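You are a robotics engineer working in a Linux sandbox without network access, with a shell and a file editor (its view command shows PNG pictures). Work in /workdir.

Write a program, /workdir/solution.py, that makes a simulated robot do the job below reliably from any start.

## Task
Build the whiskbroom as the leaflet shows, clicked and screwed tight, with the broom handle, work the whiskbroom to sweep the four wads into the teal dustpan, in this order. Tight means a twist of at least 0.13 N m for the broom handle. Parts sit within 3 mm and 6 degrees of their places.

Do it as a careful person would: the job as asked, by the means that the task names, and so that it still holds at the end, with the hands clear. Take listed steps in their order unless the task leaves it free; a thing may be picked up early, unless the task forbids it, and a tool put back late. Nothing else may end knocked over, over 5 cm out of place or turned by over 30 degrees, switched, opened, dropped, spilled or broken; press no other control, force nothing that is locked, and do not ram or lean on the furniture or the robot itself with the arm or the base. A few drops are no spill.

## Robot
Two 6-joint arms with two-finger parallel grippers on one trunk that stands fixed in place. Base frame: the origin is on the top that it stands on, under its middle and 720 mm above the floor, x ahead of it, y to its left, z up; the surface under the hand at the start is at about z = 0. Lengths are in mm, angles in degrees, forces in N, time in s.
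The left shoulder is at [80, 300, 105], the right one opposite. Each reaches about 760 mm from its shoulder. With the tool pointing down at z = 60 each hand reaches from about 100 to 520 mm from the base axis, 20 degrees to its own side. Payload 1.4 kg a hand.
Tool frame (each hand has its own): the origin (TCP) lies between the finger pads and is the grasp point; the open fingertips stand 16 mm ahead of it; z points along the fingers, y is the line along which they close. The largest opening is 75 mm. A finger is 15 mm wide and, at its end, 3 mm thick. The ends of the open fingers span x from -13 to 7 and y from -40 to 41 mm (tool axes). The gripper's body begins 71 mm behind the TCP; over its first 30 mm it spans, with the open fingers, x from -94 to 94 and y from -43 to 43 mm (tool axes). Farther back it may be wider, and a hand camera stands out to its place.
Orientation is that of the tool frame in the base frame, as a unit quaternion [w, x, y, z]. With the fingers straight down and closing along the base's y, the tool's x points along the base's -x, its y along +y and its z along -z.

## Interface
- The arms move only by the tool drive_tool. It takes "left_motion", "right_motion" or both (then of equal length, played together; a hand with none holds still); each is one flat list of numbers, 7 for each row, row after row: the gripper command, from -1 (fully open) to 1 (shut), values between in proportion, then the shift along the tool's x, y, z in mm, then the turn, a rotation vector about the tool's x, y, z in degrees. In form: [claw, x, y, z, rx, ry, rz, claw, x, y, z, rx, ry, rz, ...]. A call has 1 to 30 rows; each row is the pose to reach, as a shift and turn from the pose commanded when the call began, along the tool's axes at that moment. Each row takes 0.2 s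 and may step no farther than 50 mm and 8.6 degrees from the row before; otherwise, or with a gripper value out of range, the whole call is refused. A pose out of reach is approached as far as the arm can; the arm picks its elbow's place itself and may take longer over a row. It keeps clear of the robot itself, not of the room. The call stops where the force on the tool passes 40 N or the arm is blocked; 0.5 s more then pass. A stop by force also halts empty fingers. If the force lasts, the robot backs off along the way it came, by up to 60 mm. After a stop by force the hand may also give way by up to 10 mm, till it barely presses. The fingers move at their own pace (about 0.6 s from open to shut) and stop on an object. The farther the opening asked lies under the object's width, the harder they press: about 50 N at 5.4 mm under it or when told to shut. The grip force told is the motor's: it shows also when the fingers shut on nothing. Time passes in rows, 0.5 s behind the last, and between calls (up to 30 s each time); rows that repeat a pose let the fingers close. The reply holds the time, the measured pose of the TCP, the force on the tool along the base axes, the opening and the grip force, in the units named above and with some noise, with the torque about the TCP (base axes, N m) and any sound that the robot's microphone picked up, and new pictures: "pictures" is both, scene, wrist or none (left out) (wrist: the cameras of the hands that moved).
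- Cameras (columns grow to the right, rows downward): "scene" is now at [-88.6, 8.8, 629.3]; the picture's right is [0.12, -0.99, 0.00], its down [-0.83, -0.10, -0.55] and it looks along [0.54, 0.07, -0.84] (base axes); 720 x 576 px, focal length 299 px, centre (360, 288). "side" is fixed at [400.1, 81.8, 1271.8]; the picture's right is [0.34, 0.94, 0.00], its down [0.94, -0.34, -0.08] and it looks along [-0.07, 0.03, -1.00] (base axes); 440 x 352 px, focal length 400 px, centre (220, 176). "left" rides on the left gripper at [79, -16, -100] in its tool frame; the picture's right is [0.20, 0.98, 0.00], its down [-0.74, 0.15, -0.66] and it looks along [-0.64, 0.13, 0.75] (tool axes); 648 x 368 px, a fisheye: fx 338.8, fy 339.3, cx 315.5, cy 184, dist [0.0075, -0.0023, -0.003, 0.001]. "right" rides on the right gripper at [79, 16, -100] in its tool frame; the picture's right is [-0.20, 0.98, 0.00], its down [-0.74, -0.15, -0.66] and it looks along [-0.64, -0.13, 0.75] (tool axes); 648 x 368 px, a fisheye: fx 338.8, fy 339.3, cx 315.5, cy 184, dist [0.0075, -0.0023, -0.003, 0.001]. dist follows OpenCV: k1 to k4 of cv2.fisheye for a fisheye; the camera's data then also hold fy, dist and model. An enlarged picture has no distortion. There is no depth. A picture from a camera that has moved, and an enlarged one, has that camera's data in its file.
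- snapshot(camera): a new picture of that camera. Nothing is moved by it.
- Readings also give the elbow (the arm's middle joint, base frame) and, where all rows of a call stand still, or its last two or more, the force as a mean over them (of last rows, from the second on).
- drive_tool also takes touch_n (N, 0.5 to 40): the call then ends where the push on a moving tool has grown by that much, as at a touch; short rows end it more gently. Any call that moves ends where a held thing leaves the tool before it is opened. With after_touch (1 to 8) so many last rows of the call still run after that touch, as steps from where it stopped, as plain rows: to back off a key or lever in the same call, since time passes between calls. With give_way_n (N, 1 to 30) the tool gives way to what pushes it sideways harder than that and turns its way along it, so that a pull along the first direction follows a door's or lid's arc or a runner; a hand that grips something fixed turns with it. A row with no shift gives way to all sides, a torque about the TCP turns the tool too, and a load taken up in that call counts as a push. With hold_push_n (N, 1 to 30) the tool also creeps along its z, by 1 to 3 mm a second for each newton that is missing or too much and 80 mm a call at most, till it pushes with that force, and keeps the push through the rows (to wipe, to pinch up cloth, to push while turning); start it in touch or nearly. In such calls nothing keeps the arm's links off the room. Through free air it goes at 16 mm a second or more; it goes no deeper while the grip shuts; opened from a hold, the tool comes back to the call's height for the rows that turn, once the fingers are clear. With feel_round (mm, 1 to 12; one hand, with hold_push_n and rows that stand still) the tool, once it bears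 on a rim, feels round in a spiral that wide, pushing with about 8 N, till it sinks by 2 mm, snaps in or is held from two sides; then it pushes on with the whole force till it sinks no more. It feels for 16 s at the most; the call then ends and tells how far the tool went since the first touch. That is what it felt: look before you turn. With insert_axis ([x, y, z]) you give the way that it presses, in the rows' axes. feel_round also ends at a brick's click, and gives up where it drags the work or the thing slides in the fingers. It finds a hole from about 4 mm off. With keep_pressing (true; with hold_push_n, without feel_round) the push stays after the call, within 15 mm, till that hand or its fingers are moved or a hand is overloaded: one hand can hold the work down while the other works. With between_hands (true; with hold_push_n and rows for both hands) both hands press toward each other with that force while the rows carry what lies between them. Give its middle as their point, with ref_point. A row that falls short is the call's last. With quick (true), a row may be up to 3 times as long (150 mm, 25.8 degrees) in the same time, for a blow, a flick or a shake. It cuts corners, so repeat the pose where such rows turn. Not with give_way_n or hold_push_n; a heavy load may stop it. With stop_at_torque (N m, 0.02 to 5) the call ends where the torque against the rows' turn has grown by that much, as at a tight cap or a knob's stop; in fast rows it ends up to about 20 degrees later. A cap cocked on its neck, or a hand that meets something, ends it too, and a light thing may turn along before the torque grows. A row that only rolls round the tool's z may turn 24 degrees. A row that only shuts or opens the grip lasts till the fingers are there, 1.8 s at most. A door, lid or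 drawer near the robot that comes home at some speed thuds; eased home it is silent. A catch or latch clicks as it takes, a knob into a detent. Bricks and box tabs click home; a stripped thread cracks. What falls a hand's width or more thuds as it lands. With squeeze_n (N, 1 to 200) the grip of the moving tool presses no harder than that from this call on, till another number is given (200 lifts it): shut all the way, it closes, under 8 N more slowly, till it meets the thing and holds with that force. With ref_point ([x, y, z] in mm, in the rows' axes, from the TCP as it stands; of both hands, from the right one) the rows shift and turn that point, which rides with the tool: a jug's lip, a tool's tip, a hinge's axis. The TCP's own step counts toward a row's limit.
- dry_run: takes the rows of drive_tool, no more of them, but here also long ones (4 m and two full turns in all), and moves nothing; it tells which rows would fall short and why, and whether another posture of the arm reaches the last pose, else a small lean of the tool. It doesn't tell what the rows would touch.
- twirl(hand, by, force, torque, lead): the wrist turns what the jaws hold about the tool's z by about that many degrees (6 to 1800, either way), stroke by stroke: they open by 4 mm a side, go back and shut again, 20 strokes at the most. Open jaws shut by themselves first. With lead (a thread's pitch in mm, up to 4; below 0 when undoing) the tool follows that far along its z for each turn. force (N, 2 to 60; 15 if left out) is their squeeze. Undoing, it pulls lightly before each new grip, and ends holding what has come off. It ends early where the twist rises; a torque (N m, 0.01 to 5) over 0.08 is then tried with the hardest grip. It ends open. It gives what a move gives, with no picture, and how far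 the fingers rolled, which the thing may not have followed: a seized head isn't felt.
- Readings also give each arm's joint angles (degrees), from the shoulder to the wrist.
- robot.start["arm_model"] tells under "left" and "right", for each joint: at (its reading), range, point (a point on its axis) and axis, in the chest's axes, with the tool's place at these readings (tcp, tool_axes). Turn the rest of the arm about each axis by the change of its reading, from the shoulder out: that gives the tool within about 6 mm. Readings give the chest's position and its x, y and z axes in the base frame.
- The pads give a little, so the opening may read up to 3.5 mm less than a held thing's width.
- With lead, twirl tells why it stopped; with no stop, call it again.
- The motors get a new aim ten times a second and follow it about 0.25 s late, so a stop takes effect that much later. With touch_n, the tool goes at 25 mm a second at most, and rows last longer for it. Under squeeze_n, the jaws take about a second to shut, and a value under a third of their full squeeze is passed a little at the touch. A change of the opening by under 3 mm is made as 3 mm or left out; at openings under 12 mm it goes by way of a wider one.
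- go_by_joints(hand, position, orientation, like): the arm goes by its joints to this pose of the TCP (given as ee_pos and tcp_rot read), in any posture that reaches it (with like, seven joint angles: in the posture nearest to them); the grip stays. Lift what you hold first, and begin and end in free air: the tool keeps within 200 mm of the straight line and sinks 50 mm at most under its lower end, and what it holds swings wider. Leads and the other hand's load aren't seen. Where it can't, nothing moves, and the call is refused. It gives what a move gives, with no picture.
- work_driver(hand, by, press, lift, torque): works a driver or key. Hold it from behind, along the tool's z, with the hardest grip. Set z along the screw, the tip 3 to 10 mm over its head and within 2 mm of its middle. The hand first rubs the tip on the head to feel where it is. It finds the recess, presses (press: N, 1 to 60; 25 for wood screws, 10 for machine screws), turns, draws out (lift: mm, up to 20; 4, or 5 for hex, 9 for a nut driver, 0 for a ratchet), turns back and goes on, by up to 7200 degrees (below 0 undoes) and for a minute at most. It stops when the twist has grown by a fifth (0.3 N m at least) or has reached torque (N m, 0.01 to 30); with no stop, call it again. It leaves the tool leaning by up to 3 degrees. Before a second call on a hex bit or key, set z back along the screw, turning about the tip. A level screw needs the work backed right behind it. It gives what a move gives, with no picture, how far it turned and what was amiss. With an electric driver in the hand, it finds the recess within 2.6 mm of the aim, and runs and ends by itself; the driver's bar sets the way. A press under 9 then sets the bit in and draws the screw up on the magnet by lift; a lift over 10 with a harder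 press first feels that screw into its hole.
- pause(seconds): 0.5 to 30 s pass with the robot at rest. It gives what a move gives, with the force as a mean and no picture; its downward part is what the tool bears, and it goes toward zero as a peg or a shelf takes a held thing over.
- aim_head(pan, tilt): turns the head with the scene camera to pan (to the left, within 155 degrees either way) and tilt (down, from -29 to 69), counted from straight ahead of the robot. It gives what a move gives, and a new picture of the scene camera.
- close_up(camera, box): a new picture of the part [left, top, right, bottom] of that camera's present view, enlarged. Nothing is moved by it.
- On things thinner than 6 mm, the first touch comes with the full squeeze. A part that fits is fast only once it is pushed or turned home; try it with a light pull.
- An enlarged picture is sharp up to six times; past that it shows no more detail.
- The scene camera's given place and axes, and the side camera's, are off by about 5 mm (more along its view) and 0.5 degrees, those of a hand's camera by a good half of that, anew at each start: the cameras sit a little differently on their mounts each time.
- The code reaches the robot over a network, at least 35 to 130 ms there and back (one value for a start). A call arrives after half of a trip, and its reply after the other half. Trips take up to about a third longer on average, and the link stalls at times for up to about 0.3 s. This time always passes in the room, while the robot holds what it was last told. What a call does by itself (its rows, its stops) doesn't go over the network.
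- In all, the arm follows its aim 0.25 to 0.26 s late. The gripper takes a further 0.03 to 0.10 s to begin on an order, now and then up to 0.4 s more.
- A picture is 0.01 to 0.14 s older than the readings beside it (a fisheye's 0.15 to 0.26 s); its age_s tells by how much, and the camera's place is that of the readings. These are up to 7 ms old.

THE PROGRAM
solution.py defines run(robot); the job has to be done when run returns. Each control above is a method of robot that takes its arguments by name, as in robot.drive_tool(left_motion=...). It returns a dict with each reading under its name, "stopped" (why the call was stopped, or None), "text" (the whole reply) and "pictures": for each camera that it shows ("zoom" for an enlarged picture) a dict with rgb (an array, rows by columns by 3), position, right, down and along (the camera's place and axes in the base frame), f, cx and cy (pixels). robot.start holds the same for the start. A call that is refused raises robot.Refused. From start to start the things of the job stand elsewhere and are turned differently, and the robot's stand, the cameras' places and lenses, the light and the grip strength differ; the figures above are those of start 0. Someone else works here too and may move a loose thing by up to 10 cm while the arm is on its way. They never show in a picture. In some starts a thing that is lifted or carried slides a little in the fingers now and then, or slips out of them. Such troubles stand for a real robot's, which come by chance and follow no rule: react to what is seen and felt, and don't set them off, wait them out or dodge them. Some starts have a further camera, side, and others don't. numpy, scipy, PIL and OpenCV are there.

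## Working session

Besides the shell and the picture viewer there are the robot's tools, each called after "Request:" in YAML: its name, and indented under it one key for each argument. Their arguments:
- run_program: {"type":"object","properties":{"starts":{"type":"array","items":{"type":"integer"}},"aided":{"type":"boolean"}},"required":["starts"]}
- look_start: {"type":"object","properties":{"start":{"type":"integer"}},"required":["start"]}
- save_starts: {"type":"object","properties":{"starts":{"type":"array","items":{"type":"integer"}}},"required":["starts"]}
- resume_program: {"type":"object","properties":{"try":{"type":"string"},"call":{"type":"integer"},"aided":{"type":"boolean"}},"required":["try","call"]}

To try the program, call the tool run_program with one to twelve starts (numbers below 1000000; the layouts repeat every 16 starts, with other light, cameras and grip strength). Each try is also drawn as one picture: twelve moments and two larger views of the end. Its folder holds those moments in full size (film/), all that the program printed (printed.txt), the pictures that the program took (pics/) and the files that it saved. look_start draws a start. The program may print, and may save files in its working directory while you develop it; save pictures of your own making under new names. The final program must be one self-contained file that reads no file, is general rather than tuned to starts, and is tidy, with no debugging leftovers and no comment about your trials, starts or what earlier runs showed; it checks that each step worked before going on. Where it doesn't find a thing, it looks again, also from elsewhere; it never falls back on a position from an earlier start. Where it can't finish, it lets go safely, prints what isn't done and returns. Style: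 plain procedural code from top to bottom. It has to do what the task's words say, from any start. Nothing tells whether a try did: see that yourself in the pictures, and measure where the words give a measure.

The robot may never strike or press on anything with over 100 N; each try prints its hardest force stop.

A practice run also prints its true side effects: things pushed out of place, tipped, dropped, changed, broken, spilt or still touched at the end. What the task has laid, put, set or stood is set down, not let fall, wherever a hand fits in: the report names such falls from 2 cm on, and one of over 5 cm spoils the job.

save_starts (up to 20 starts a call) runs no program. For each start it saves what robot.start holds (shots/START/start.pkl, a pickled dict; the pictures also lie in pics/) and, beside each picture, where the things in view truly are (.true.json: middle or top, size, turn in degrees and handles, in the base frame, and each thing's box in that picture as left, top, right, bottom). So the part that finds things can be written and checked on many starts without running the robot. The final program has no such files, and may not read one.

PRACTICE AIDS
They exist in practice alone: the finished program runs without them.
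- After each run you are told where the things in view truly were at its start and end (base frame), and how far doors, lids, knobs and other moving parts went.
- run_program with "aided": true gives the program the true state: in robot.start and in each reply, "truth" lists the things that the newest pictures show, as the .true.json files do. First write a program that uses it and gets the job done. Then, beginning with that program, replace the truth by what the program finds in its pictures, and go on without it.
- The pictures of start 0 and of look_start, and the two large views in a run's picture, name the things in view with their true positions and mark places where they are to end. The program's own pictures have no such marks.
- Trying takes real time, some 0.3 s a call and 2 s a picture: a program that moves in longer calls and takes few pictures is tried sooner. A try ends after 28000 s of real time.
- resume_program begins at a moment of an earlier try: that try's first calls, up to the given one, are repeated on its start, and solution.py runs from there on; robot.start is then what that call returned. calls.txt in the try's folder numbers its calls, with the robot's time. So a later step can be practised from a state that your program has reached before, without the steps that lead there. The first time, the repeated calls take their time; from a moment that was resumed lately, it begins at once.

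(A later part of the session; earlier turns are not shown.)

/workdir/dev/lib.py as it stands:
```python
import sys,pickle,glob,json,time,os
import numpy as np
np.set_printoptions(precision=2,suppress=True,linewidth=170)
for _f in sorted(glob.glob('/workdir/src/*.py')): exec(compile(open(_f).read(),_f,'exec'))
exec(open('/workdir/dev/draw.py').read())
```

```bash
cd /workdir && ./lg 038_start178 110 200 | head -100
```

```text
[431 t=814] height_seen right handle ((170.1), (-0.05))
[436 t=829] height_seen right handle ((169.6), (-0.01))
[441 t=844] height_seen right handle ((169.6), (0.03))
[446 t=859] height_seen right handle ((169.2), (0.03))
[451 t=873] height_seen right handle ((168.0), (-0.04))
[456 t=888] height_seen right handle ((168.4), (0.01))
[461 t=902] height_seen right handle ((167.9), (0.0))
[466 t=917] height_seen right handle ((167.9), (0.02))
[469 t=922] TRUTH handle (([0., 1., 225.]), 'yaw', 198.0, 'tilt', 0, 'bar', [365.0, 41.0, 95.0], 0)
[470 t=924] CHECKPOINT handle 416 MB 02:15
[470 t=924] plan_move right sleeve ('h88 l54 lo', (25.5), ([0., -0., 227.]), True)
[478 t=935] best_pose sleeve (([-168. , -218. , 9.3]), 'tilt', 0, 'yaw', 57, (0.76))
[478 t=935] plan_move right sleeve ('h87 l54 lo', (25.5), ([0., 0., 227.]), True)
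[485 t=950] settle 1 [-0.6 0.1 -1.4] [-0.1 0.7 -0.3]
[486 t=951] take right sleeve [0.0, 24.1]
[495 t=966] check_hold [-0.2 -0.3 0.9 0.6 -0.5 0. ] at [1.8 0.5 296.8] share 0.82 [0.74, 0.82]
[499 t=975] settle 3 [0. -0.3 0.4] [-0.3 0.2 0.2]
[501 t=975] check_hold [0.4 0.4 -0.1 0.6 -0.5 0. ] at [0.7 -0.2 285.3] share 0.83 [0.81, 0.68]
[503 t=980] settle 2 [-0.2 0.4 -0.3] [-0.1 0.1 -0.1]
[505 t=980] check_hold [0.2 0.2 0.1 0.4 -0.3 -0. ] at [-0.4 0.4 284.6] share 0.82 [0.9, 0.47]
[508 t=989] push right False
[511 t=992] height_seen left sleeve ((227.4), (-0.06))
[511 t=992] TRUTH sleeve (([0., 1., 251.]), 'yaw', -86.0, 'tilt', 0, 'bar', [365.0, 41.0, 95.0], 0)
[512 t=993] CHECKPOINT sleeve 416 MB 02:17
[513 t=997] plan_move right cap ('h61 l48 lo', np.int64(25), ([0., 0., 275.]), True)
[521 t=1012] best_pose cap (([-29.9, -329.4, 0.3]), 'tilt', 0, 'yaw', 36, (0.77))
[521 t=1012] plan_move right cap ('h66 l48 lo', np.int64(25), ([-0., 0., 275.]), True)
[528 t=1031] settle 2 [-0.9 -0.4 -0.3] [-0.2 0. -0.2]
[529 t=1032] take right cap [0.0, 23.7]
[538 t=1048] check_hold [0.2 -0.1 0.4 -0.5 1.7 -0.1] at [1.5 0.7 296.6] share 0.81 [0.87, 0.59]
[543 t=1059] settle 4 [-0.3 -2.3 -0.2] [-0.2 0.1 0. ]
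[545 t=1059] check_hold [0.5 0.1 -0.3 -0.8 1. 0. ] at [0.2 -2.5 283.8] share 0.72 [0.75, 0.57]
[547 t=1066] settle 2 [0.3 -0.1 -0.8] [0. -0.1 -0.2]
[549 t=1066] check_hold [-0.5 -0.2 -0. -0.1 0.4 -0. ] at [0.9 -0.7 284.9] share 0.81 [0.73, 0.66]
[553 t=1075] settle 4 [0.3 -0.6 0.3] [0.1 -0. -0. ]
[555 t=1075] check_hold [-0.6 -0.2 0. -0.2 1. 0. ] at [-0.8 0.3 284.9] share 0.80 [0.73, 0.66]
[558 t=1081] HEARD snap
[558 t=1081] push right True
[560 t=1084] TRUTH cap (([0., 1., 288.]), 'yaw', 0.0, 'tilt', 0, 'bar', [365.0, 41.0, 95.0], 0)
[561 t=1086] CHECKPOINT cap 416 MB 02:19
[569 t=1098] best_pose dustpan (([101.9, 440.7, 0.4]), 'tilt', 0, 'yaw', 177, (0.67))
[569 t=1098] survey_wads left (True, [([3., -3.]), ([-6., -1.]), ([-0., -2.]), ([2., 1.]), ([-1., -1.])], (([193.+65.j, 280.+37.j, 202.-25.j, 285.-30.j]), ([1.38, 1.17, 1. , 1.17]), ([102., 441.]), 17
[569 t=1098] plan_move left broom ('h5 l63 lo', np.int64(21), ([10., 480., 70.]), True)
[577 t=1117] settle 2 [-0.4 -0.8 -1.3] [0.2 0.2 -0.2]
[578 t=1118] take left broom [19.6, 38.5]
[580 t=1123] CHECKPOINT broom 416 MB 02:20
[580 t=1123] plan_stroke [(([-230., 431., 4.]), 25), (([-112., 451., 4.]), -1), (([40., 444., 14.]), -3)]
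[584 t=1140] check_hold [-0.5 -0.2 -0.2 -0.3 0.5 -0. ] at [-231.7 428.6 48.8] share 0.67 [-1.0]
[593 t=1167] best_pose dustpan (([88.6, 468.5, 0. ]), 'tilt', 0, 'yaw', 42, (0.33))
[593 t=1167] best_pose dustpan (([103.5, 467.2, 0.3]), 'tilt', 0, 'yaw', 68, (0.33))
[593 t=1167] best_pose dustpan (([103.2, 474. , 0. ]), 'tilt', 0, 'yaw', 68, (0.35))
[593 t=1167] best_pose dustpan (([106.8, 472.3, 0. ]), 'tilt', 0, 'yaw', 66, (0.34))
[597 t=1174] best_pose dustpan (([83.6, 449.3, 0.1]), 'tilt', 0, 'yaw', 40, (0.33))
[597 t=1174] best_pose dustpan (([94.2, 466.2, 0. ]), 'tilt', 0, 'yaw', 33, (0.35))
[597 t=1174] best_pose dustpan (([101. , 438.9, 0. ]), 'tilt', 0, 'yaw', 176, (0.72))
[597 t=1174] survey_wads right (True, [([-0., -4.]), ([-3., -4.]), ([-5., -11.]), ([1., 3.]), ([-0., 1.])], (([40.+58.j, 48. +9.j, 37.-32.j, 125.-84.j]), ([0. , 0. , 0. , 2.62]), ([101., 439.]), 176))
[597 t=1174] plan_stroke None
[598 t=1182] plan_stroke None
[602 t=1196] check_hold [-0.2 0.1 -0.7 0.4 -0.2 -0.1] at [-217.8 -132.6 36.9] share 0.72 [-1.0]
[606 t=1202] set_down left 
[606 t=1202] put_aside left None
[616 t=1220] survey_wads left (True, [([3., 2.]), ([1., -0.]), ([1., 1.]), ([3., 0.]), ([3., -0.])], (([40.+65.j, 48.+14.j, 39.-18.j, 123.-86.j]), ([0. , 0. , 0. , 2.67]), ([98., 440.]), 176))
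[616 t=1220] plan_move left dustpan ('h-4 l45 lo', np.int64(26), ([151., 611., -0.]), True)
[625 t=1231] best_pose dustpan (([99.9, 440.4, 0. ]), 'tilt', 0, 'yaw', 176, (0.71))
[625 t=1231] plan_move left dustpan ('h-4 l45 lo', np.int64(26), ([151., 611., 0.]), True)
[632 t=1243] settle 1 [-0.7 -0.2 -0.6] [-0.1 0.1 -0. ]
[633 t=1244] take left dustpan [21.8, 38.5]
[637 t=1253] check_hold [0.4 0. -0.7 0. 0.1 -0.2] at [149.1 610.9 17.2] share 0.57 [-1.0]
[641 t=1259] set_down left 
[641 t=1259] move_dustpan None
[650 t=1272] survey_wads left (True, [([2., 1.]), ([-0., -1.]), ([-1., -1.]), ([-0., -0.]), ([-0., 0.])], (([40.+63.j, 49.+14.j, 40.-20.j, 125.-86.j]), ([0. , 0. , 0. , 2.64]), ([150., 611.]), -165))
[650 t=1272] plan_move left dustpan ('h15 l48 lo', np.int64(26), ([153., 543., 0.]), True)
[659 t=1282] best_pose dustpan (([149.5, 611.1, 0. ]), 'tilt', 0, 'yaw', -165, (0.74))
[659 t=1282] plan_move left dustpan ('h15 l48 lo', np.int64(26), ([153., 543., -0.]), True)
[666 t=1297] settle 2 [0.4 0.4 0.5] [-0.1 -0.1 0.1]
[667 t=1298] take left dustpan [21.8, 38.5]
[668 t=1300] PRINT the left arm found no clear way
[670 t=1302] get_clear left None
[671 t=1304] get_clear right None
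[671 t=1304] PRINT no place was found to put the dustpan down
[672 t=1305] get_clear left None
[673 t=1306] get_clear right None
[673 t=1306] PRINT no place was found to put the dustpan down
[674 t=1307] get_clear left None
[675 t=1308] get_clear right None
[675 t=1308] PRINT no place was found to put the dustpan down
[676 t=1309] get_clear left None
[677 t=1310] get_clear right None
[677 t=1310] PRINT no place was found to put the dustpan down
[678 t=1312] get_clear left None
[679 t=1313] get_clear right None
[679 t=1313] PRINT no place was found to put the dustpan down
[680 t=1314] get_clear left None
[681 t=1315] get_clear right None
[681 t=1315] PRINT no place was found to put the dustpan down
[682 t=1316] get_clear left None
[683 t=1317] get_clear right None
[683 t=1317] PRINT no place was found to put the dustpan down
[684 t=1319] get_clear left None
[685 t=1320] get_clear right None
```

```bash
cd /workdir && cat src/30_shapes.py; ls runs/038_start178/pics | tail -30 | tr '\n' ' '; cat dev/sv.py | head -40
```

```text
# ---------------------------------------------------------------- shapes
# A solid is a convex body: its corners, its planes and its edges with the two faces at each.


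def solid(corners):
    corners = np.asarray(corners, float)
    hull = ConvexHull(corners)
    edges, faces = [], []
    for i, triangle in enumerate(hull.simplices):
        for k, j in enumerate(hull.neighbors[i]):
            if j > i and hull.equations[i, :3] @ hull.equations[j, :3] < 0.9999:
                edges.append(corners[np.delete(triangle, k)])
                faces.append(hull.equations[[i, j], :3])
    return {"corners": corners[hull.vertices], "planes": np.unique(hull.equations.round(5), axis=0),
            "edges": np.array(edges), "faces": np.array(faces)}


def block(xs, ys, zs):
    return solid([(x, y, z) for x in xs for y in ys for z in zs])


def box(half_x, half_y, z0, z1, x=0.0, y=0.0):
    return block((x - half_x, x + half_x), (y - half_y, y + half_y), (z0, z1))


def circle(radius, z, sides=24):
    a = np.arange(sides) * 2 * np.pi / sides
    return np.c_[radius * np.cos(a), radius * np.sin(a), np.full(sides, z)]


def drum(*rings, sides=24):
    """A round solid through rings given as (radius, z)."""
    return solid(np.vstack([circle(radius, z, sides) for radius, z in rings]))


def outline(points):
    """The edges of a closed polygon."""
    points = np.asarray(points, float)
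    return np.stack([points, np.roll(points, -1, 0)], 1)


def rectangle(half_x, half_y, z, x=0.0, y=0.0):
    return outline([(x + a * half_x, y + b * half_y, z) for a, b in ((-1, -1), (1, -1), (1, 1), (-1, 1))])


def placed_planes(shape, pose):
    """The planes of each solid of a shape that stands at a pose."""
    out = []
    for body in shape:
        normals = body["planes"][:, :3] @ pose[:3, :3].T
        out.append(np.c_[normals, body["planes"][:, 3] - normals @ pose[:3, 3]])
    return out


def ray_span(planes, origin, rays):
    """How far along each ray it enters and leaves a solid."""
    slope = rays @ planes[:, :3].T
    slope[np.abs(slope) < 1e-9] = 1e-9
    t = -(planes[:, :3] @ origin + planes[:, 3]) / slope
    return np.where(slope < 0, t, -1e9).max(1), np.where(slope > 0, t, 1e9).min(1)


def hidden(solids, eye, points, depth=0.7):
    """Which points lie behind one of the solids as seen from the eye."""
    far = np.linalg.norm(points - eye, axis=1)
    rays = (points - eye) / far[:, None]
    out = np.zeros(len(points), bool)
    for planes in solids:
        enter, leave = ray_span(planes, eye, rays)
        out |= np.minimum(leave, far) - np.maximum(enter, 0) > depth
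    return out


def gaps(solids, points):
    """About how far each point is from the nearest of the solids; below zero inside one."""
    firsts = np.cumsum([0] + [len(planes) for planes in solids[:-1]])
    planes = np.vstack(solids)
    return np.maximum.reduceat(points @ planes[:, :3].T + planes[:, 3], firsts, axis=1).min(1)


def finger_shape(width, side, pad=0.0):
    """One finger in the tool's frame: a plate that is given by x, thickness and z of its corners."""
    pieces = (((6.5, 3, 15.5), (-6.5, 3, 15.5), (-55, 18, -38), (-55, 25, -69), (9.5, 25, -69), (8, 14, -30)),
              ((-55, 18, -38), (-94, 24, -51), (-94, 25, -69), (-55, 25, -69)))
    return [solid([(x + math.copysign(pad, x), side * (width / 2 + y), z + pad)
                   for x, thick, z in piece for y in (-pad, thick + pad)]) for piece in pieces]


def gripper_shape(width, pad=1.5):
    return [block((-96, 9), (-46, 46), (-200, -60))] + finger_shape(width, 1, pad) + finger_shape(width, -1, pad)


UPPER_ARM = box(32, 32, 0, 264)
FOREARM = box(30, 30, 0, 270, x=-60)

# The kit.
MAT_TOP = 9.3
BAR_TOP = 101.0
HOLDER_TOP = 41.3
SLOTS = [25.5 * (i - 2.5) for i in range(6)]
HOLDERS = [(x, y) for x in (-150, -40) for y in (155, 215, 275)]
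MAT = box(119.8, 299.6, 0, MAT_TOP, x=-90.1)
POSTS = [box(23.8, 8.85, MAT_TOP, 97, y=y) for y in (-88.85, 88.85)]
HOLDER_BLOCKS = [box(12, 16.8, MAT_TOP, HOLDER_TOP, x, y) for x, y in HOLDERS]
BAR = [box(15, 88, 89, BAR_TOP)]
BAR_LINES = np.vstack([rectangle(15, 88, BAR_TOP)] + [rectangle(5.9, 10.85, BAR_TOP, y=y) for y in SLOTS])
GRID_LINES = np.array([[(-30.4 + 50 * i, -295, MAT_TOP), (-30.4 + 50 * i, 295, MAT_TOP)] for i in range(-3, 2)]
                      + [[(-205, 29.6 + 50 * i, MAT_TOP), (25, 29.6 + 50 * i, MAT_TOP)] for i in range(-6, 6)])
MAT_LINES = rectangle(119.8, 299.6, MAT_TOP, x=-90.1)
HANDLE_PEG = (-95, -190, MAT_TOP)
SPARE_PEG = box(8, 8, MAT_TOP, 21, -95, -265)
LEAFLET = [solid([(x, y, z) for x, z in ((-9, 0), (183, 270), (198, 0), (198, 270)) for y in (-217, 217)])]
WALL = [block((-300, 800), (-100, 0), (0, 900))]
NEAREST_WALL = -455

# The parts, each with its origin in the middle of its underside as it stands in the broom.
TUFT = [solid(np.vstack([box(5.45, 11.75, 1, 2)["corners"], box(4.75, 10.05, 70, 70.7)["corners"]])), box(5.8, 10.7, 70.7, 84.3),
        solid(np.vstack([box(9, 12.2, 84.3, 95.5)["corners"], box(7.5, 10.7, 96, 97)["corners"]]))]
SHOULDER = [solid([(x, side * y, z) for x in (-15, 15) for side in (-1, 1)
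                   for y, z in ((83, 0), (83, 16), (69, 26.5), (16, 47.7))]),
            drum((12, 47.7), (12, 54)), drum((5, 54), (5, 74.8), (3.8, 76), sides=12)]
COLLAR = [drum((14.5, 0), (14.5, 12))]
HANDLE = [drum((10.5, 0), (10.5, 59.8)), drum((8.5, 59.8), (8.5, 113.7), (7.25, 115))]
SLEEVE = [drum((12.6, 0), (12.6, 47))]
RING = shift(0, 0, 19) @ turn_y(90)
CAP = [drum((12.5, 0), (12.5, 11.5), (10.5, 13.5)),
       {**solid(carry(RING, drum((6.8, -1.75), (7.75, 0), (6.8, 1.75), sides=16)["corners"])), "ring": True}]
BRISTLE_REACH = 76.0
BROOM_IN_JIG = shift(0, 0, 16.7)
BROOM = [solid(body["corners"] + (0, 0, seat - 16.7)) for shape, seat in (
    (SHOULDER[:2], 101), (BAR, 0), ([box(6, BRISTLE_REACH, 0.7, 72.3)], 16.7), (COLLAR, 155), (HANDLE[:1], 167.5),
    (SLEEVE, 227.3), (CAP[:1], 274.7), ([drum((7.75, 13.5), (7.75, 26.7), sides=8)], 274.7)) for body in shape]

# The dustpan has its origin under the middle of its back wall and its mouth toward x.
LIP, CREST, PAN_INSIDE = 130.0, 87.0, 91.5
PAN_HANDLE = shift(0, 0, 41) @ turn_y(-84.3)
PAN = [block((-2, CREST), (-94, 94), (0, 3)),
       solid([(x, y, z) for x, z in ((LIP, 0), (CREST, 0), (CREST, 7.6)) for y in (-94, 94)]),
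       block((-2.2, 0.3), (-94, 94), (0, 48)),
       *(solid([(x, side * y, z) for x, z in ((-2, 0), (-2, 48), (49, 48), (119, 3), (119, 0)) for y in (PAN_INSIDE, 94)])
         for side in (-1, 1)),
       solid(carry(PAN_HANDLE, drum((9.5, 0), (11.5, 40), (10.5, 116), (5, 128), sides=12)["corners"]))]
WAD = [drum((8, 0), (15, 8), (15, 19), (8, 27), sides=8)]


def holes(radius, *heights):
    return np.vstack([outline(circle(radius, z, 16)) for z in heights])


def part(shape, colours, lines=np.zeros((0, 2, 3)), lying=()):
    """What a thing looks like: its solids with their colours, further lines on it, and how it may rest."""
    corners = np.vstack([body["corners"] for body in shape])
    centre = (corners.min(0) + corners.max(0)) / 2
    rests = [tip @ shift(-centre) for tip in [np.eye(4), *lying]]
    return {"shape": shape, "colours": colours, "lines": lines, "centre": centre,
            "radius": np.linalg.norm(corners - centre, axis=1).max(),
            "rests": [shift(0, 0, -carry(rest, corners)[:, 2].min()) @ rest for rest in rests]}


TUFTS = [f"tuft {i + 1}" for i in range(6)]
WADS = [f"{colour} wad" for colour in ("amber", "red", "purple", "green")]
PARTS = {"bar": part(BAR, ["orange"], BAR_LINES[4:]),
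         "shoulder": part(SHOULDER, ["orange"] * 3, rectangle(10.7, 78, 0), [turn_y(90)]),
         "collar": part(COLLAR, ["teal"], holes(5.8, 0, 12), [turn_y(90)]),
         "handle": part(HANDLE, ["white"] * 2, lying=[turn_y(91)]),
         "sleeve": part(SLEEVE, ["black"], holes(9.1, 0, 47), [turn_y(90)]),
         "cap": part(CAP, ["teal"] * 2, holes(9.1, 0),
                     [turn_y(tip) @ turn_z(spin) for tip in (90, 124) for spin in (0, 45, 90, 135)]),
         **{name: part(TUFT, ["brown", "black", "black"], lying=[turn_y(88), turn_x(90)]) for name in TUFTS},
         "broom": part(BROOM, ["orange"] * 3 + ["brown", "teal", "white", "black", "teal", "teal"],
                       lying=[turn_y(90), turn_y(-90)]),
         "dustpan": part(PAN, ["teal", "slate"] + ["teal"] * 4),
         **{name: part(WAD, name.split()[:1]) for name in WADS}}


676_zoom.json 676_zoom.png 677_zoom.json 677_zoom.png 680_zoom.json 680_zoom.png 681_zoom.json 681_zoom.png 686_zoom.json 686_zoom.png 693_zoom.json 693_zoom.png 702_zoom.json 702_zoom.png 703_zoom.json 703_zoom.png 706_zoom.json 706_zoom.png 707_zoom.json 707_zoom.png 711_zoom.json 711_zoom.png 712_zoom.json 712_zoom.png 715_zoom.json 715_zoom.png 716_zoom.json 716_zoom.png 720_zoom.json 720_zoom.png # sv RUN first-call last-call [scale] [cols] [raw]: views with overlays
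exec(open('dev/lib.py').read())
V=load(sys.argv[1]); a,b=int(sys.argv[2]),int(sys.argv[3]); ims=[]
for v in V:
    if a<=v['n']<=b and (v['f']>480 or 'wide' in sys.argv):
        im=v['rgb'].copy()
        if 'raw' not in sys.argv:
            for n,p in v['things'].items():
                if n in PARTS: draw_part(im,v,n,p,(0,255,0))
            if 'held' in v: draw_part(im,v,*v['held'])
        cv2.putText(im,f"{v['n']} {v['hand']} {v.get('tag','')}",(5,25),0,.8,(255,255,0),2); ims.append(im)
sheet(ims,int(sys.argv[5]) if len(sys.argv)>5 else 3,'a',float(sys.argv[4]) if len(sys.argv)>4 else .6); print(len(ims))
```

```bash
cd /workdir && cat src/70_fetch.py
```

```text
# ---------------------------------------------------------------- fetching parts


def study_from_here(hand, target, radius):
    """A picture of a place; a wide one from the same spot tells where exactly the camera is."""
    view, wide = take_picture(hand, target, radius), take_picture(hand)
    if fix_on_kit(wide):
        view["camera"] = wide["camera"]
    return view


def study(hand, target, radius, distance, toward=None, **options):
    go_to_look(hand, target, radius, distance, toward, **options)
    return study_from_here(hand, target, radius)


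def direction_of(view, target):
    return unit(target - view["camera"][:3, 3])


def inspect(hand, name):
    """Look closely at a part from two sides, or more if it fits badly; tells whether it is near where it was last seen."""
    radius, views, fit = PARTS[name]["radius"], [], 0
    for side in (-45, 45, 0, 100, -100):
        middle = middle_of(name, pose_of(name))
        toward = carry(turn_z(heading(middle - true_links(hand, PARKED[hand])[0][:3, 3]) + side), (1, 0, -1))
        try:
            views.append(study(hand, middle, radius + 20, 130 + 1.3 * radius, toward, but=[name],
                               apart=[direction_of(view, middle) for view in views]))
        except NoView:
            continue
        if len(views) > 1:
            pose, fit = best_pose(name, views, middle, [world["things"].pop(name)["pose"]])
            if fit < 0.45:
                return False
            put_part(name, pose)
            if len(views) == 4 or fit > 0.66 and length(middle_of(name, pose) - middle) < 15:
                break
    if fit < 0.5:
        del world["things"][name]
    return fit >= 0.5


def search(name):
    """Find a part anew, first near where it was last seen and then all over the table."""
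    world["things"].pop(name, None)
    world["in holder"].discard(name)
    last = world["last seen"][name]
    areas = [(x, y) for x in (-200, 0) for y in (-350, -120, 120, 350)]
    areas.sort(key=lambda area: length(area - last[:2]))
    for centre, radius in [(last[:2], 140), (last[:2], 250)] + [(area, 180) for area in areas]:
        hand = "left" if centre[1] > 0 else "right"
        park(OTHER[hand])
        put_thing("parts' space", [drum((radius, 0), (radius, 80))], shift(*centre, 0))
        world["searches"] += 1
        views = []
        for around in (-110, 0, 110):
            toward = carry(turn_z(around + wrap(37 * world["searches"], 90)), (0.45, 0, -1))
            try:
                views.append(study(hand, (*centre, 12), radius, 170 + 0.6 * radius, toward, slack=15))
            except NoView:
                continue
        del world["things"]["parts' space"]
        if len(views) > 1:
            find_parts([name], views, centre, radius)
        if name in world["things"]:
            return
    raise Trouble(f"the {name} was not found")


def last_look(hand, name):
    """The small motion that brings a part from where it was seen to where it shows now; None if it is gone."""
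    pose = pose_of(name)
    middle = middle_of(name, pose)
    views = [take_picture(hand, middle, PARTS[name]["radius"] + 15)]
    doubt = np.array([1.5, 1.5, 0.7, 0.2, 0.2, 1])
    motion, share = fit_edges(views, {name: pose}, shift(middle), doubt, 3)
    moved = climb(name, patches(name, views, middle), pose, [0, 1])[1]
    other, other_share = fit_edges(views, {name: moved}, shift(middle), doubt, 3)
    if other_share > share + 0.17:
        motion, share = other @ moved @ inverse(pose), other_share
    return motion if share > 0.25 and length(carry(motion, middle) - middle) < 6 else None


def take(hand, name, tool, width):
    """Close the fingers on a part at a pose of the tool, after a last look at it."""
    world["tried"].append(tool)
    set_jaws(hand, width + SPARE_WIDTH)
    travel(hand, joints_along(hand, [backed(tool)])[0])
    rest(hand)
    arms[hand]["taken from"] = [] if name in world["in holder"] else [pose_of(name)]
    world["in holder"].discard(name)
    motion = last_look(hand, name)
    if motion is None:
        raise Trouble(f"the {name} is not where it was seen")
    pose, tool = motion @ pose_of(name), motion @ tool
    glide(hand, backed(tool, 8), 6)
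    settle(hand, backed(tool, 8), tool, np.zeros(3), 1.2)
    set_jaws(hand, 0)
    gripped = opening(hand)
    if abs(gripped - width + 1) > (7 if name == "dustpan" else 4):
        set_jaws(hand, width + SPARE_WIDTH)
        glide(hand, backed(tool))
        raise Trouble(f"the fingers missed the {name}: they shut to {gripped} mm")
    arms[hand]["gripped"], arms[hand]["troubles"] = gripped, 0
    off_middle = carry(inverse(tool_now(hand)), tool[:3, 3])[1]
    hold(hand, name, shift(-off_middle * tool[:3, 1]) @ pose)


def tool_for(hand, pose):
    """The tool's pose that brings the held part to a pose."""
    return pose @ inverse(arms[hand]["held"][1])


def release(hand, pose):
    """Open the fingers on a part that rests at a pose and take the hand away."""
    name, tool = held(hand)[0], tool_now(hand)
    let_go(hand, opening(hand) + SPARE_WIDTH, pose)
    on_stick = name in ("handle", "sleeve", "cap", "broom") and pose[2, 2] > 0.9 and tool[2, 3] > 150
    glide(hand, tool @ shift(0, 0, -35) if on_stick else backed(tool), 6)


def set_down(hand, pose):
    """Stand the held part at a pose and take the hand away."""
    travel(hand, joints_along(hand, [shift(0, 0, 18) @ tool_for(hand, pose)])[0])
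    rest(hand)
    check_hold(hand, [take_picture(hand, middle_of(*held(hand)), PARTS[held(hand)[0]]["radius"] + 10)])
    tool = tool_for(hand, pose)
    glide(hand, shift(0, 0, 5) @ tool, 4)
    glide(hand, shift(0, 0, -0.7) @ tool, 1.5)
    release(hand, pose)


def put_aside(hand):
    """Set the held part down at a free place or where it was taken from, tipped up a little if the grip needs that."""
    name = held(hand)[0]
    near_floor, in_air = clearance_test(hand, FLOORS), clearance_test(hand)
    around = hand_balls(opening(hand) + SPARE_WIDTH)
    floors = [planes for floor in FLOORS for planes in world["things"][floor]["planes"]]
    rests = [place["pose"] @ twin for place in spare_stations(name) for twin in world["grips"][name]["twins"]]
    for tip, pose in [(0, pose) for pose in rests + arms[hand]["taken from"]] + [(tip, pose) for tip in (12, 24, 36) for pose in rests]:
        if tip:
            axis = unit(np.cross(UP, tool_for(hand, pose)[:3, 2]))
            middle = shift(middle_of(name, pose))
            pose = middle @ turn(tip * axis) @ inverse(middle) @ pose
            pose = shift(0, 0, -height_over_ground(name, pose)) @ pose
        tool = tool_for(hand, pose)
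        if (gaps(floors, carry(tool, around[:, :3])) - around[:, 3]).min() > -0.5:
            joints = [joints_for(hand, step, 3) for step in (tool, shift(0, 0, 18) @ tool, backed(tool))]
            if all(step is not None for step in joints) and min(near_floor(joints[0]), in_air(joints[1])) > 5:
                return set_down(hand, pose)
    raise Trouble(f"no place was found to put the {name} down")


def held(hand):
    return arms[hand]["held"][0], held_pose(hand)


def check_hold(hand, views):
    """Measure how the part sits in the fingers; if it fits badly where it was, try where it may have slid."""
    name, pose = held(hand)
    tool = tool_now(hand)

    def fit(start):
        motion, share = fit_edges(views, {name: start}, tool, np.array([3, 1, 3, 1, 5, 1.0]), 5)
        return (share + colour_match(name, views, motion @ start)) / 2, motion @ start

    score, fitted = fit(pose)
    if length(fitted[:3, 3] - pose[:3, 3]) > 2.5:
        score, fitted = fit(fitted)
    if score < 0.95 * arms[hand].get("best score", 1):
        slides = [shift(x, 0, z) @ turn_y(tip) for x in (-7, 0, 7) for z in (-3, 4, 11) for tip in range(-20, 21, 4)]
        small = patches(name, views, middle_of(name, pose))
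        seeds = sorted((tool @ slide @ inverse(tool) @ pose for slide in slides), key=lambda seed: -colour_score(name, small, seed))
        other_score, other = max((fit(seed) for seed in seeds[:8]), key=lambda result: result[0])
        if other_score > score + 0.06:
            score, fitted = fit(other)
    arms[hand]["best score"] = max(score, arms[hand].get("best score", 0))
    hold(hand, name, fitted)
    return score


def choose_hand(name, goal):
    """The nearer hand, unless the other one does better; a hand that watches the slots stays there if it can."""
    near = "left" if middle_of(name, pose_of(name))[1] > 0 else "right"
    far, easy = OTHER[near], 7.5 if name in TUFTS else 1000
    if name in TUFTS and arms[far]["watching"] and effort(near, name, goal) < easy:
        return near
    park(far)
    near_effort = effort(near, name, goal)
    if near_effort < easy:
        return near
    park(near)
    if effort(far, name, goal) < near_effort:
        return far
    if near_effort < np.inf:
        return near
    if name not in world["in holder"]:
        del world["things"][name]
    raise Trouble(f"neither hand found a way to take the {name}")


def fetch(hand, name, goal):
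    """Take a part so that it can be brought to its station."""
    for _ in range(4):
        if name not in world["in holder"] and not inspect(hand, name):
            raise Trouble(f"the {name} is not where it was seen")
        here = lifting_station(name)
        tool, width, pose, at_goal, _ = plan_move(hand, name, here, goal)
        if at_goal:
            put_part(name, pose_of(name) @ inverse(pose) @ goal["pose"])
        take(hand, name, tool, width)
        glide(hand, here["moves"][0] @ tool_now(hand), 6)
        if at_goal:
            return
        set_down(hand, pose)
    raise Trouble(f"the {name} could not be taken the right way")


# ---------------------------------------------------------------- fitting parts


def post_watcher(hand, joint, radius):
    """Bring the other hand's camera to where it sees the work from the side and is out of the way."""
    name, tool = held(hand)[0], tool_now(hand)
    staying = hand == "left" and name in TUFTS
    body = carry(tool, block((-120, 120), (-65, 65), (-200, -20))["corners"])
    put_thing("work space", [block((-250, 60), (-140, 140), (0, 330)) if staying else drum((60, 0), (60, 330)),
                             solid(np.vstack([body, body - (JOINTS[name][1] + 10) * UP]))])
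    across = heading(tool[:3, 2]) + 90 * SIDE[hand]
    sight = carry(turn_z(across if hand == "left" else min(across, -35)), (1, 0, -0.35))
    try:
        study(OTHER[hand], joint, radius, 260 if staying else 210, sight, slack=15, but=world["built"])
    finally:
        del world["things"]["work space"]
    arms[OTHER[hand]]["watching"] = True


def look_at_broom(hand, point, radius):
    """A picture of the broom round a point; it corrects the arm's idea of where the broom stands."""
    view = take_picture(hand, point, radius)
    built = {name: pose_of(name) for name in world["built"]}
    motion, view["share"] = fit_edges([view], built, shift(point), np.array([1.5, 1.5, 1.5, 0.4, 0.4, 0.4]), 3)
    if view["share"] > 0.25:
        view["camera"] = inverse(motion) @ view["camera"]
        arms[hand]["calibration"][:3] -= carry(motion, point) - point
    return view


def watch_joint(hand, joint, radius):
    """Measure with both cameras where the held part is over the broom."""
    views = [look_at_broom(side, joint, radius) for side in (hand, OTHER[hand])]
    check_hold(hand, views)
    name, pose = held(hand)
    if name == "cap":
        hold(hand, name, fit_edges(views, {name: pose}, pose, np.array([0.2, 0.2, 0.2, 0.2, 0.2, 10]), 1.5)[0] @ pose)


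def bearing(hand, tool, point, force):
    """The joint aims with which the tool, touching at a pose, bears straight down at a point."""
    joints = joints_along(hand, [shift(0, 0, -0.12 * force) @ tool])[0]
    return np.clip(joints + lead_for(hand, joints, point, -force * UP), JOINT_RANGE[:, 0] + 1, JOINT_RANGE[:, 1] - 1)


def push(hand, tool, point, force):
    """Bear down on a point and ease off again; tells whether something snapped home."""
    shares = (0, 0.25, 0.5, 0.75, 0.9, 1, 1, 1, 1, 0.6, 0.3, 0)
    play(hand, [bearing(hand, tool, point, force * share) for share in shares])
    return "snap" in world["heard"] or "click" in world["heard"]


def lower(hand, pose, way, lead, step):
    """Take the held part straight down from a pose, with the joints' lead that brought it there."""
    depths = np.r_[np.linspace(0, way, int(abs(way) / step) + 2)[1:], way]
    play(hand, list(aims_along(hand, [tool_for(hand, shift(0, 0, -depth) @ pose) for depth in depths]) + lead))


def enter(hand, seat, entry, radius, least):
    """Bring the held part's underside onto what takes it, by least mm or more, and give the joints' lead.

    entry is the way from their first meeting to the seat. A tuft is lined up above its neighbours' heads.
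    """
    name = arms[hand]["held"][0]
    rim = shift(0, 0, entry) @ seat
    hover = 16 if name in TUFTS else 2.5
    travel(hand, joints_along(hand, [tool_for(hand, shift(0, 0, hover + 8) @ rim)])[0])
    look = carry(rim, (0, 0, radius / 3))
    if not arms[OTHER[hand]]["watching"]:
        post_watcher(hand, look, radius)
    rest(hand)
    watch_joint(hand, look, radius)
    glide(hand, tool_for(hand, shift(0, 0, hover + 6.5) @ rim), 4)
    lead = None
    for attempt in range(7):
        start, goal = (tool_for(hand, shift(0, 0, height) @ rim) for height in (hover + 6.5, hover))
        lead = settle(hand, start, goal, arms[hand]["held"][1][:3, 3], 0.5, shake=1, lead=lead)
        watch_joint(hand, look, radius)
        off = change_between(rim, held_pose(hand))
        if length(off[:2]) < (1.2 if name in TUFTS else 0.7) + 0.1 * attempt and abs(off[5]) < 2.5 + attempt:
            lower(hand, shift(0, 0, hover) @ rim, hover + 6.5, lead, 2)
            if name in TUFTS:
                watch_joint(hand, look, radius)
            off = change_between(rim, held_pose(hand))
            if off[2] < -least and length(off[:2]) < 3.5:
                return lead
            lower(hand, held_pose(hand), off[2] - hover - 6.5, lead, 4)
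    raise Trouble(f"the {name} did not go on")


# ---------------------------------------------------------------- building the broom

# For each part: the height of its seat, the way that it goes in to get there, how far it must go
# in without a push, the size of the view on the joint, and the pushes with which it snaps home.
JOINTS = {**{name: (16.7, 84.3, 4, 60, (17, 24, 30)) for name in TUFTS},
          "shoulder": (101, 12.7, 4, 90, (20, 26, 32)),
          "collar": (155, 22, 4, 35, ()),
          "handle": (167.5, 9.5, 3.3, 45, ()),
          "sleeve": (227.3, 55.2, 3.5, 45, ()),
          "cap": (274.7, 7.8, 2, 30, (12, 17, 24))}
SLOT_OF = dict(zip(TUFTS, (2, 1, 0, 3, 4, 5)))
ORDER = TUFTS + ["shoulder", "collar", "handle", "sleeve", "cap"]
TUFT_DROP = 18
LEAST_TWIST = 0.17


def holder_of(name):
    return next((hand for hand in SIDE if arms[hand].get("held", [None])[0] == name), None)


def seat_of(name):
    return shift(0, SLOTS[SLOT_OF[name]] if name in TUFTS else 0, JOINTS[name][0])


def seat_station(name):
    if name in TUFTS:
        return station(shift(0, 0, TUFT_DROP) @ seat_of(name), shift(0, 0, 92), weak=np.inf)
    above = shift(0, 0, JOINTS[name][1] + 11)
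    turns = {"handle": [turn_z(-30), turn_z(-60), turn_z(-90)], "cap": [turn_z(-7) @ above, turn_z(7) @ above]}
    return station(seat_of(name), above, *turns.get(name, ()), weak=3, steepest=60 if name == "cap" else 180)


def put_on(name):
    """Fetch a part and let it down on the broom as far as it goes without a push."""
    height, entry, least, radius, _ = JOINTS[name]
    if holder_of(name) is None:
        if name not in world["things"]:
            search(name)
        world["hand"] = choose_hand(name, seat_station(name))
        fetch(world["hand"], name, seat_station(name))
    hand, seat = world["hand"], seat_of(name)
    lead = enter(hand, seat, entry, radius, least)
    world["heard"], world["grip"] = "", shift(0, 0, -height) @ tool_for(hand, seat)
    if name != "handle":
        lower(hand, shift(0, 0, entry - 6.5) @ seat, entry - 6.5 - TUFT_DROP * (name in TUFTS), lead, 5 if name in TUFTS else 3)
    world["put on"] = name


def height_seen(hand, name, pose, radius):
    """How high a part that is about at a pose on the broom truly sits, or None if it is not there."""
    view = look_at_broom(hand, pose[:3, 3] + 2.5 * UP if name == "handle" else middle_of(name, pose), radius)
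    motion, share = fit_edges([view], {name: pose}, pose, np.array([0.3, 0.3, 3, 0.5, 0.5, 0.01]), 2.5)
    return (motion @ pose)[2, 3] if share > 0.3 else None


def check_seat(hand, name, seat, within):
    """Make sure by looking that a part that has been let go sits on its seat; else it is to be fetched anew."""
    radius = JOINTS[name][3]
    seen = height_seen(OTHER[hand], name, seat, radius) if arms[OTHER[hand]]["watching"] else None
    for side in (-1, 1):
        if seen is None or abs(seen - seat[2, 3]) > within:
            go_to_look(hand, middle_of(name, seat), radius, 170, (1, 0.5 * side, -0.6), but=[name])
            seen = height_seen(hand, name, seat, radius)
    if seen is None or abs(seen - seat[2, 3]) > within:
        world["put on"] = None
        raise Trouble(f"the {name} does not sit home")


def press_tuft(hand, name, seat):
    """Let a tuft go in its slot and press it home with the shut fingertips."""
    if holder_of(name):
        let_go(hand, opening(hand) + 10, seat)
        glide(hand, shift(0, 0, 15) @ tool_now(hand), 6)
    if hand == "right":
        park("left")
    set_jaws(hand, 0)
    head, tip = carry(seat, (0, 0, 97)), np.array([5, 0, 15.5])
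    clearance, options = clearance_test(hand, [name]), []
    for toward in range(-90, 91, 15):
        for lean in range(12, 50, 6):
            top = leaning(head, toward, lean) @ shift(-tip)
            joints = joints_for(hand, shift(0, 0, 22) @ top, 3)
            if joints is not None and clearance(joints) > 8:
                room = joint_room(joints + lead_for(hand, joints, head, -24 * UP))
                options.append((np.abs(joints - read_joints(hand)).max() / 25 + lean / 15 + max(0, 3 - room), toward, top))
    if not options:
        raise Trouble(f"the {hand} hand found no way to press the {name}")
    top = min(options, key=lambda option: option[0])[2]
    for _ in range(2):
        travel(hand, joints_along(hand, [shift(0, 0, 22) @ top])[0])
        glide(hand, shift(0, 0, 10) @ top, 5)
        settle(hand, shift(0, 0, 10) @ top, shift(0, 0, 3) @ top, tip, 1.5)
        snapped = any(push(hand, top, head, force) for force in JOINTS[name][4])
        glide(hand, shift(0, 0, 30) @ top, 6)
        if snapped:
            return
    check_seat(hand, name, seat, 0.6)


def snap_on(hand, name, seat):
    """Push a part home until it clicks; a weak grip is first changed for a firm one."""
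    if holder_of(name) and arms[hand]["gripped"] < 15:
        release(hand, shift(0, 0, max(0, held_pose(hand)[2, 3] - seat[2, 3])) @ seat)
    if not holder_of(name):
        park(OTHER[hand])
        here = station(pose_of(name), shift(0, 0, JOINTS[name][1] + 11), weak=np.inf, steepest=55)
        take(hand, name, *plan_move(hand, name, here, here)[:2])
    if not any(push(hand, tool_for(hand, seat), seat[:3, 3], force) for force in JOINTS[name][4]):
        world["put on"] = None
        raise Trouble(f"the {name} did not click")
    release(hand, seat)


def slide_on(hand, name, seat):
    """Bring a loose fit to rest on its seat."""
    if holder_of(name):
        push(hand, tool_for(hand, seat), seat[:3, 3], 6)
        release(hand, seat)
    check_seat(hand, name, seat, 2.5)


def stroke_ends(hand, grip):
    """The angles round the stud between which the hand can carry its grip with room to spare."""
    clearance = clearance_test(hand, ("shoulder", "collar", "handle"), 41)

    def farthest(angles):
        for angle, beyond in zip(angles, angles[1:]):
            joints = joints_for(hand, turn_z(beyond) @ grip)
            if joints is None or ease(joints) < 7 or clearance(joints) < 8:
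                return angle
        return angles[-1]

    return max(farthest(range(-45, 45, 5)), -25), min(farthest(range(-45, -135, -5)), -65)


def screw_on(hand, name, seat):
    """Turn the handle down its stud, stroke by stroke with the whole hand going round it, until it is tight."""
    park(OTHER[hand])
    grip = world["grip"]
    if holder_of(name):
        height = held_pose(hand)[2, 3]
        note_release(hand, held_pose(hand))
    else:
        height = pose_of(name)[2, 3]
        set_jaws(hand, 39)
        travel(hand, joints_along(hand, [shift(0, 0, height) @ grip @ shift(0, 0, -35)])[0])
        glide(hand, shift(0, 0, height) @ grip, 5)
        set_jaws(hand, 0, 40)
    begin_at, end_at = stroke_ends(hand, shift(0, 0, height) @ grip)
    angle, twists, tight, unseen = 0, world.setdefault("twists", []), 0, 0
    for _ in range(2400 // (begin_at - end_at)):
        angles = np.r_[np.linspace(angle, end_at, (angle - end_at) // 4 + 2), end_at]
        poses = [shift(0, 0, height + (a - angle) * 1.5 / 360) @ turn_z(a) @ grip for a in angles]
        follow(hand, poses, np.array([bearing(hand, pose, height * UP, 3.5) - joints_for(hand, pose, 0.8) for pose in poses]))
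        twists.append(world["reading"][hand + "_moment"][2])
        set_jaws(hand, 39)
        seen = height_seen(hand, name, shift(0, 0, max(height - 0.4, seat[2, 3])), 28)
        height, unseen = (height, unseen + 1) if seen is None else (seen, 0)
        put_part(name, shift(0, 0, height))
        tight += twists[-1] > np.percentile(twists, 30) + LEAST_TWIST and height < seat[2, 3] + 2
        angle = begin_at if tight < 2 else (begin_at + end_at) // 2
        angles = np.r_[np.linspace(end_at, angle, (angle - end_at) // 7 + 2), angle]
        follow(hand, [shift(0, 0, height) @ turn_z(a) @ grip for a in angles])
        if tight == 2 or unseen == 2:
            break
        set_jaws(hand, 0, 40)
    set_jaws(hand, 39)
    glide(hand, tool_now(hand) @ shift(0, 0, -35), 6)
    if tight < 2:
        if not inspect(hand, name) or length(pose_of(name)[:2, 3]) > 10:
            world["put on"] = None
        raise Trouble("the handle did not get tight")
    put_part(name, seat)


def add_part(name):
    """Fetch a part, put it on the broom and make it fast."""
    if world["put on"] != name:
        put_on(name)
    fasten = press_tuft if name in TUFTS else screw_on if name == "handle" else snap_on if JOINTS[name][4] else slide_on
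    fasten(world["hand"], name, seat_of(name))
    world["built"].append(name)
```

```bash
cd /workdir && python dev/sv.py 038_start178 588 617 0.6 3 raw
```

```text
Traceback (most recent call last):
  File "/workdir/dev/sv.py", line 12, in <module>
    sheet(ims,int(sys.argv[5]) if len(sys.argv)>5 else 3,'a',float(sys.argv[4]) if len(sys.argv)>4 else .6); print(len(ims))
    ~~~~~^^^^^^^^^^^^^^^^^^^^^^^^^^^^^^^^^^^^^^^^^^^^^^^^^^^^^^^^^^^^^^^^^^^^^^^^^^^^^^^^^^^^^^^^^^^^^^^^^^
  File "<string>", line 3, in sheet
ValueError: max() iterable argument is empty
```

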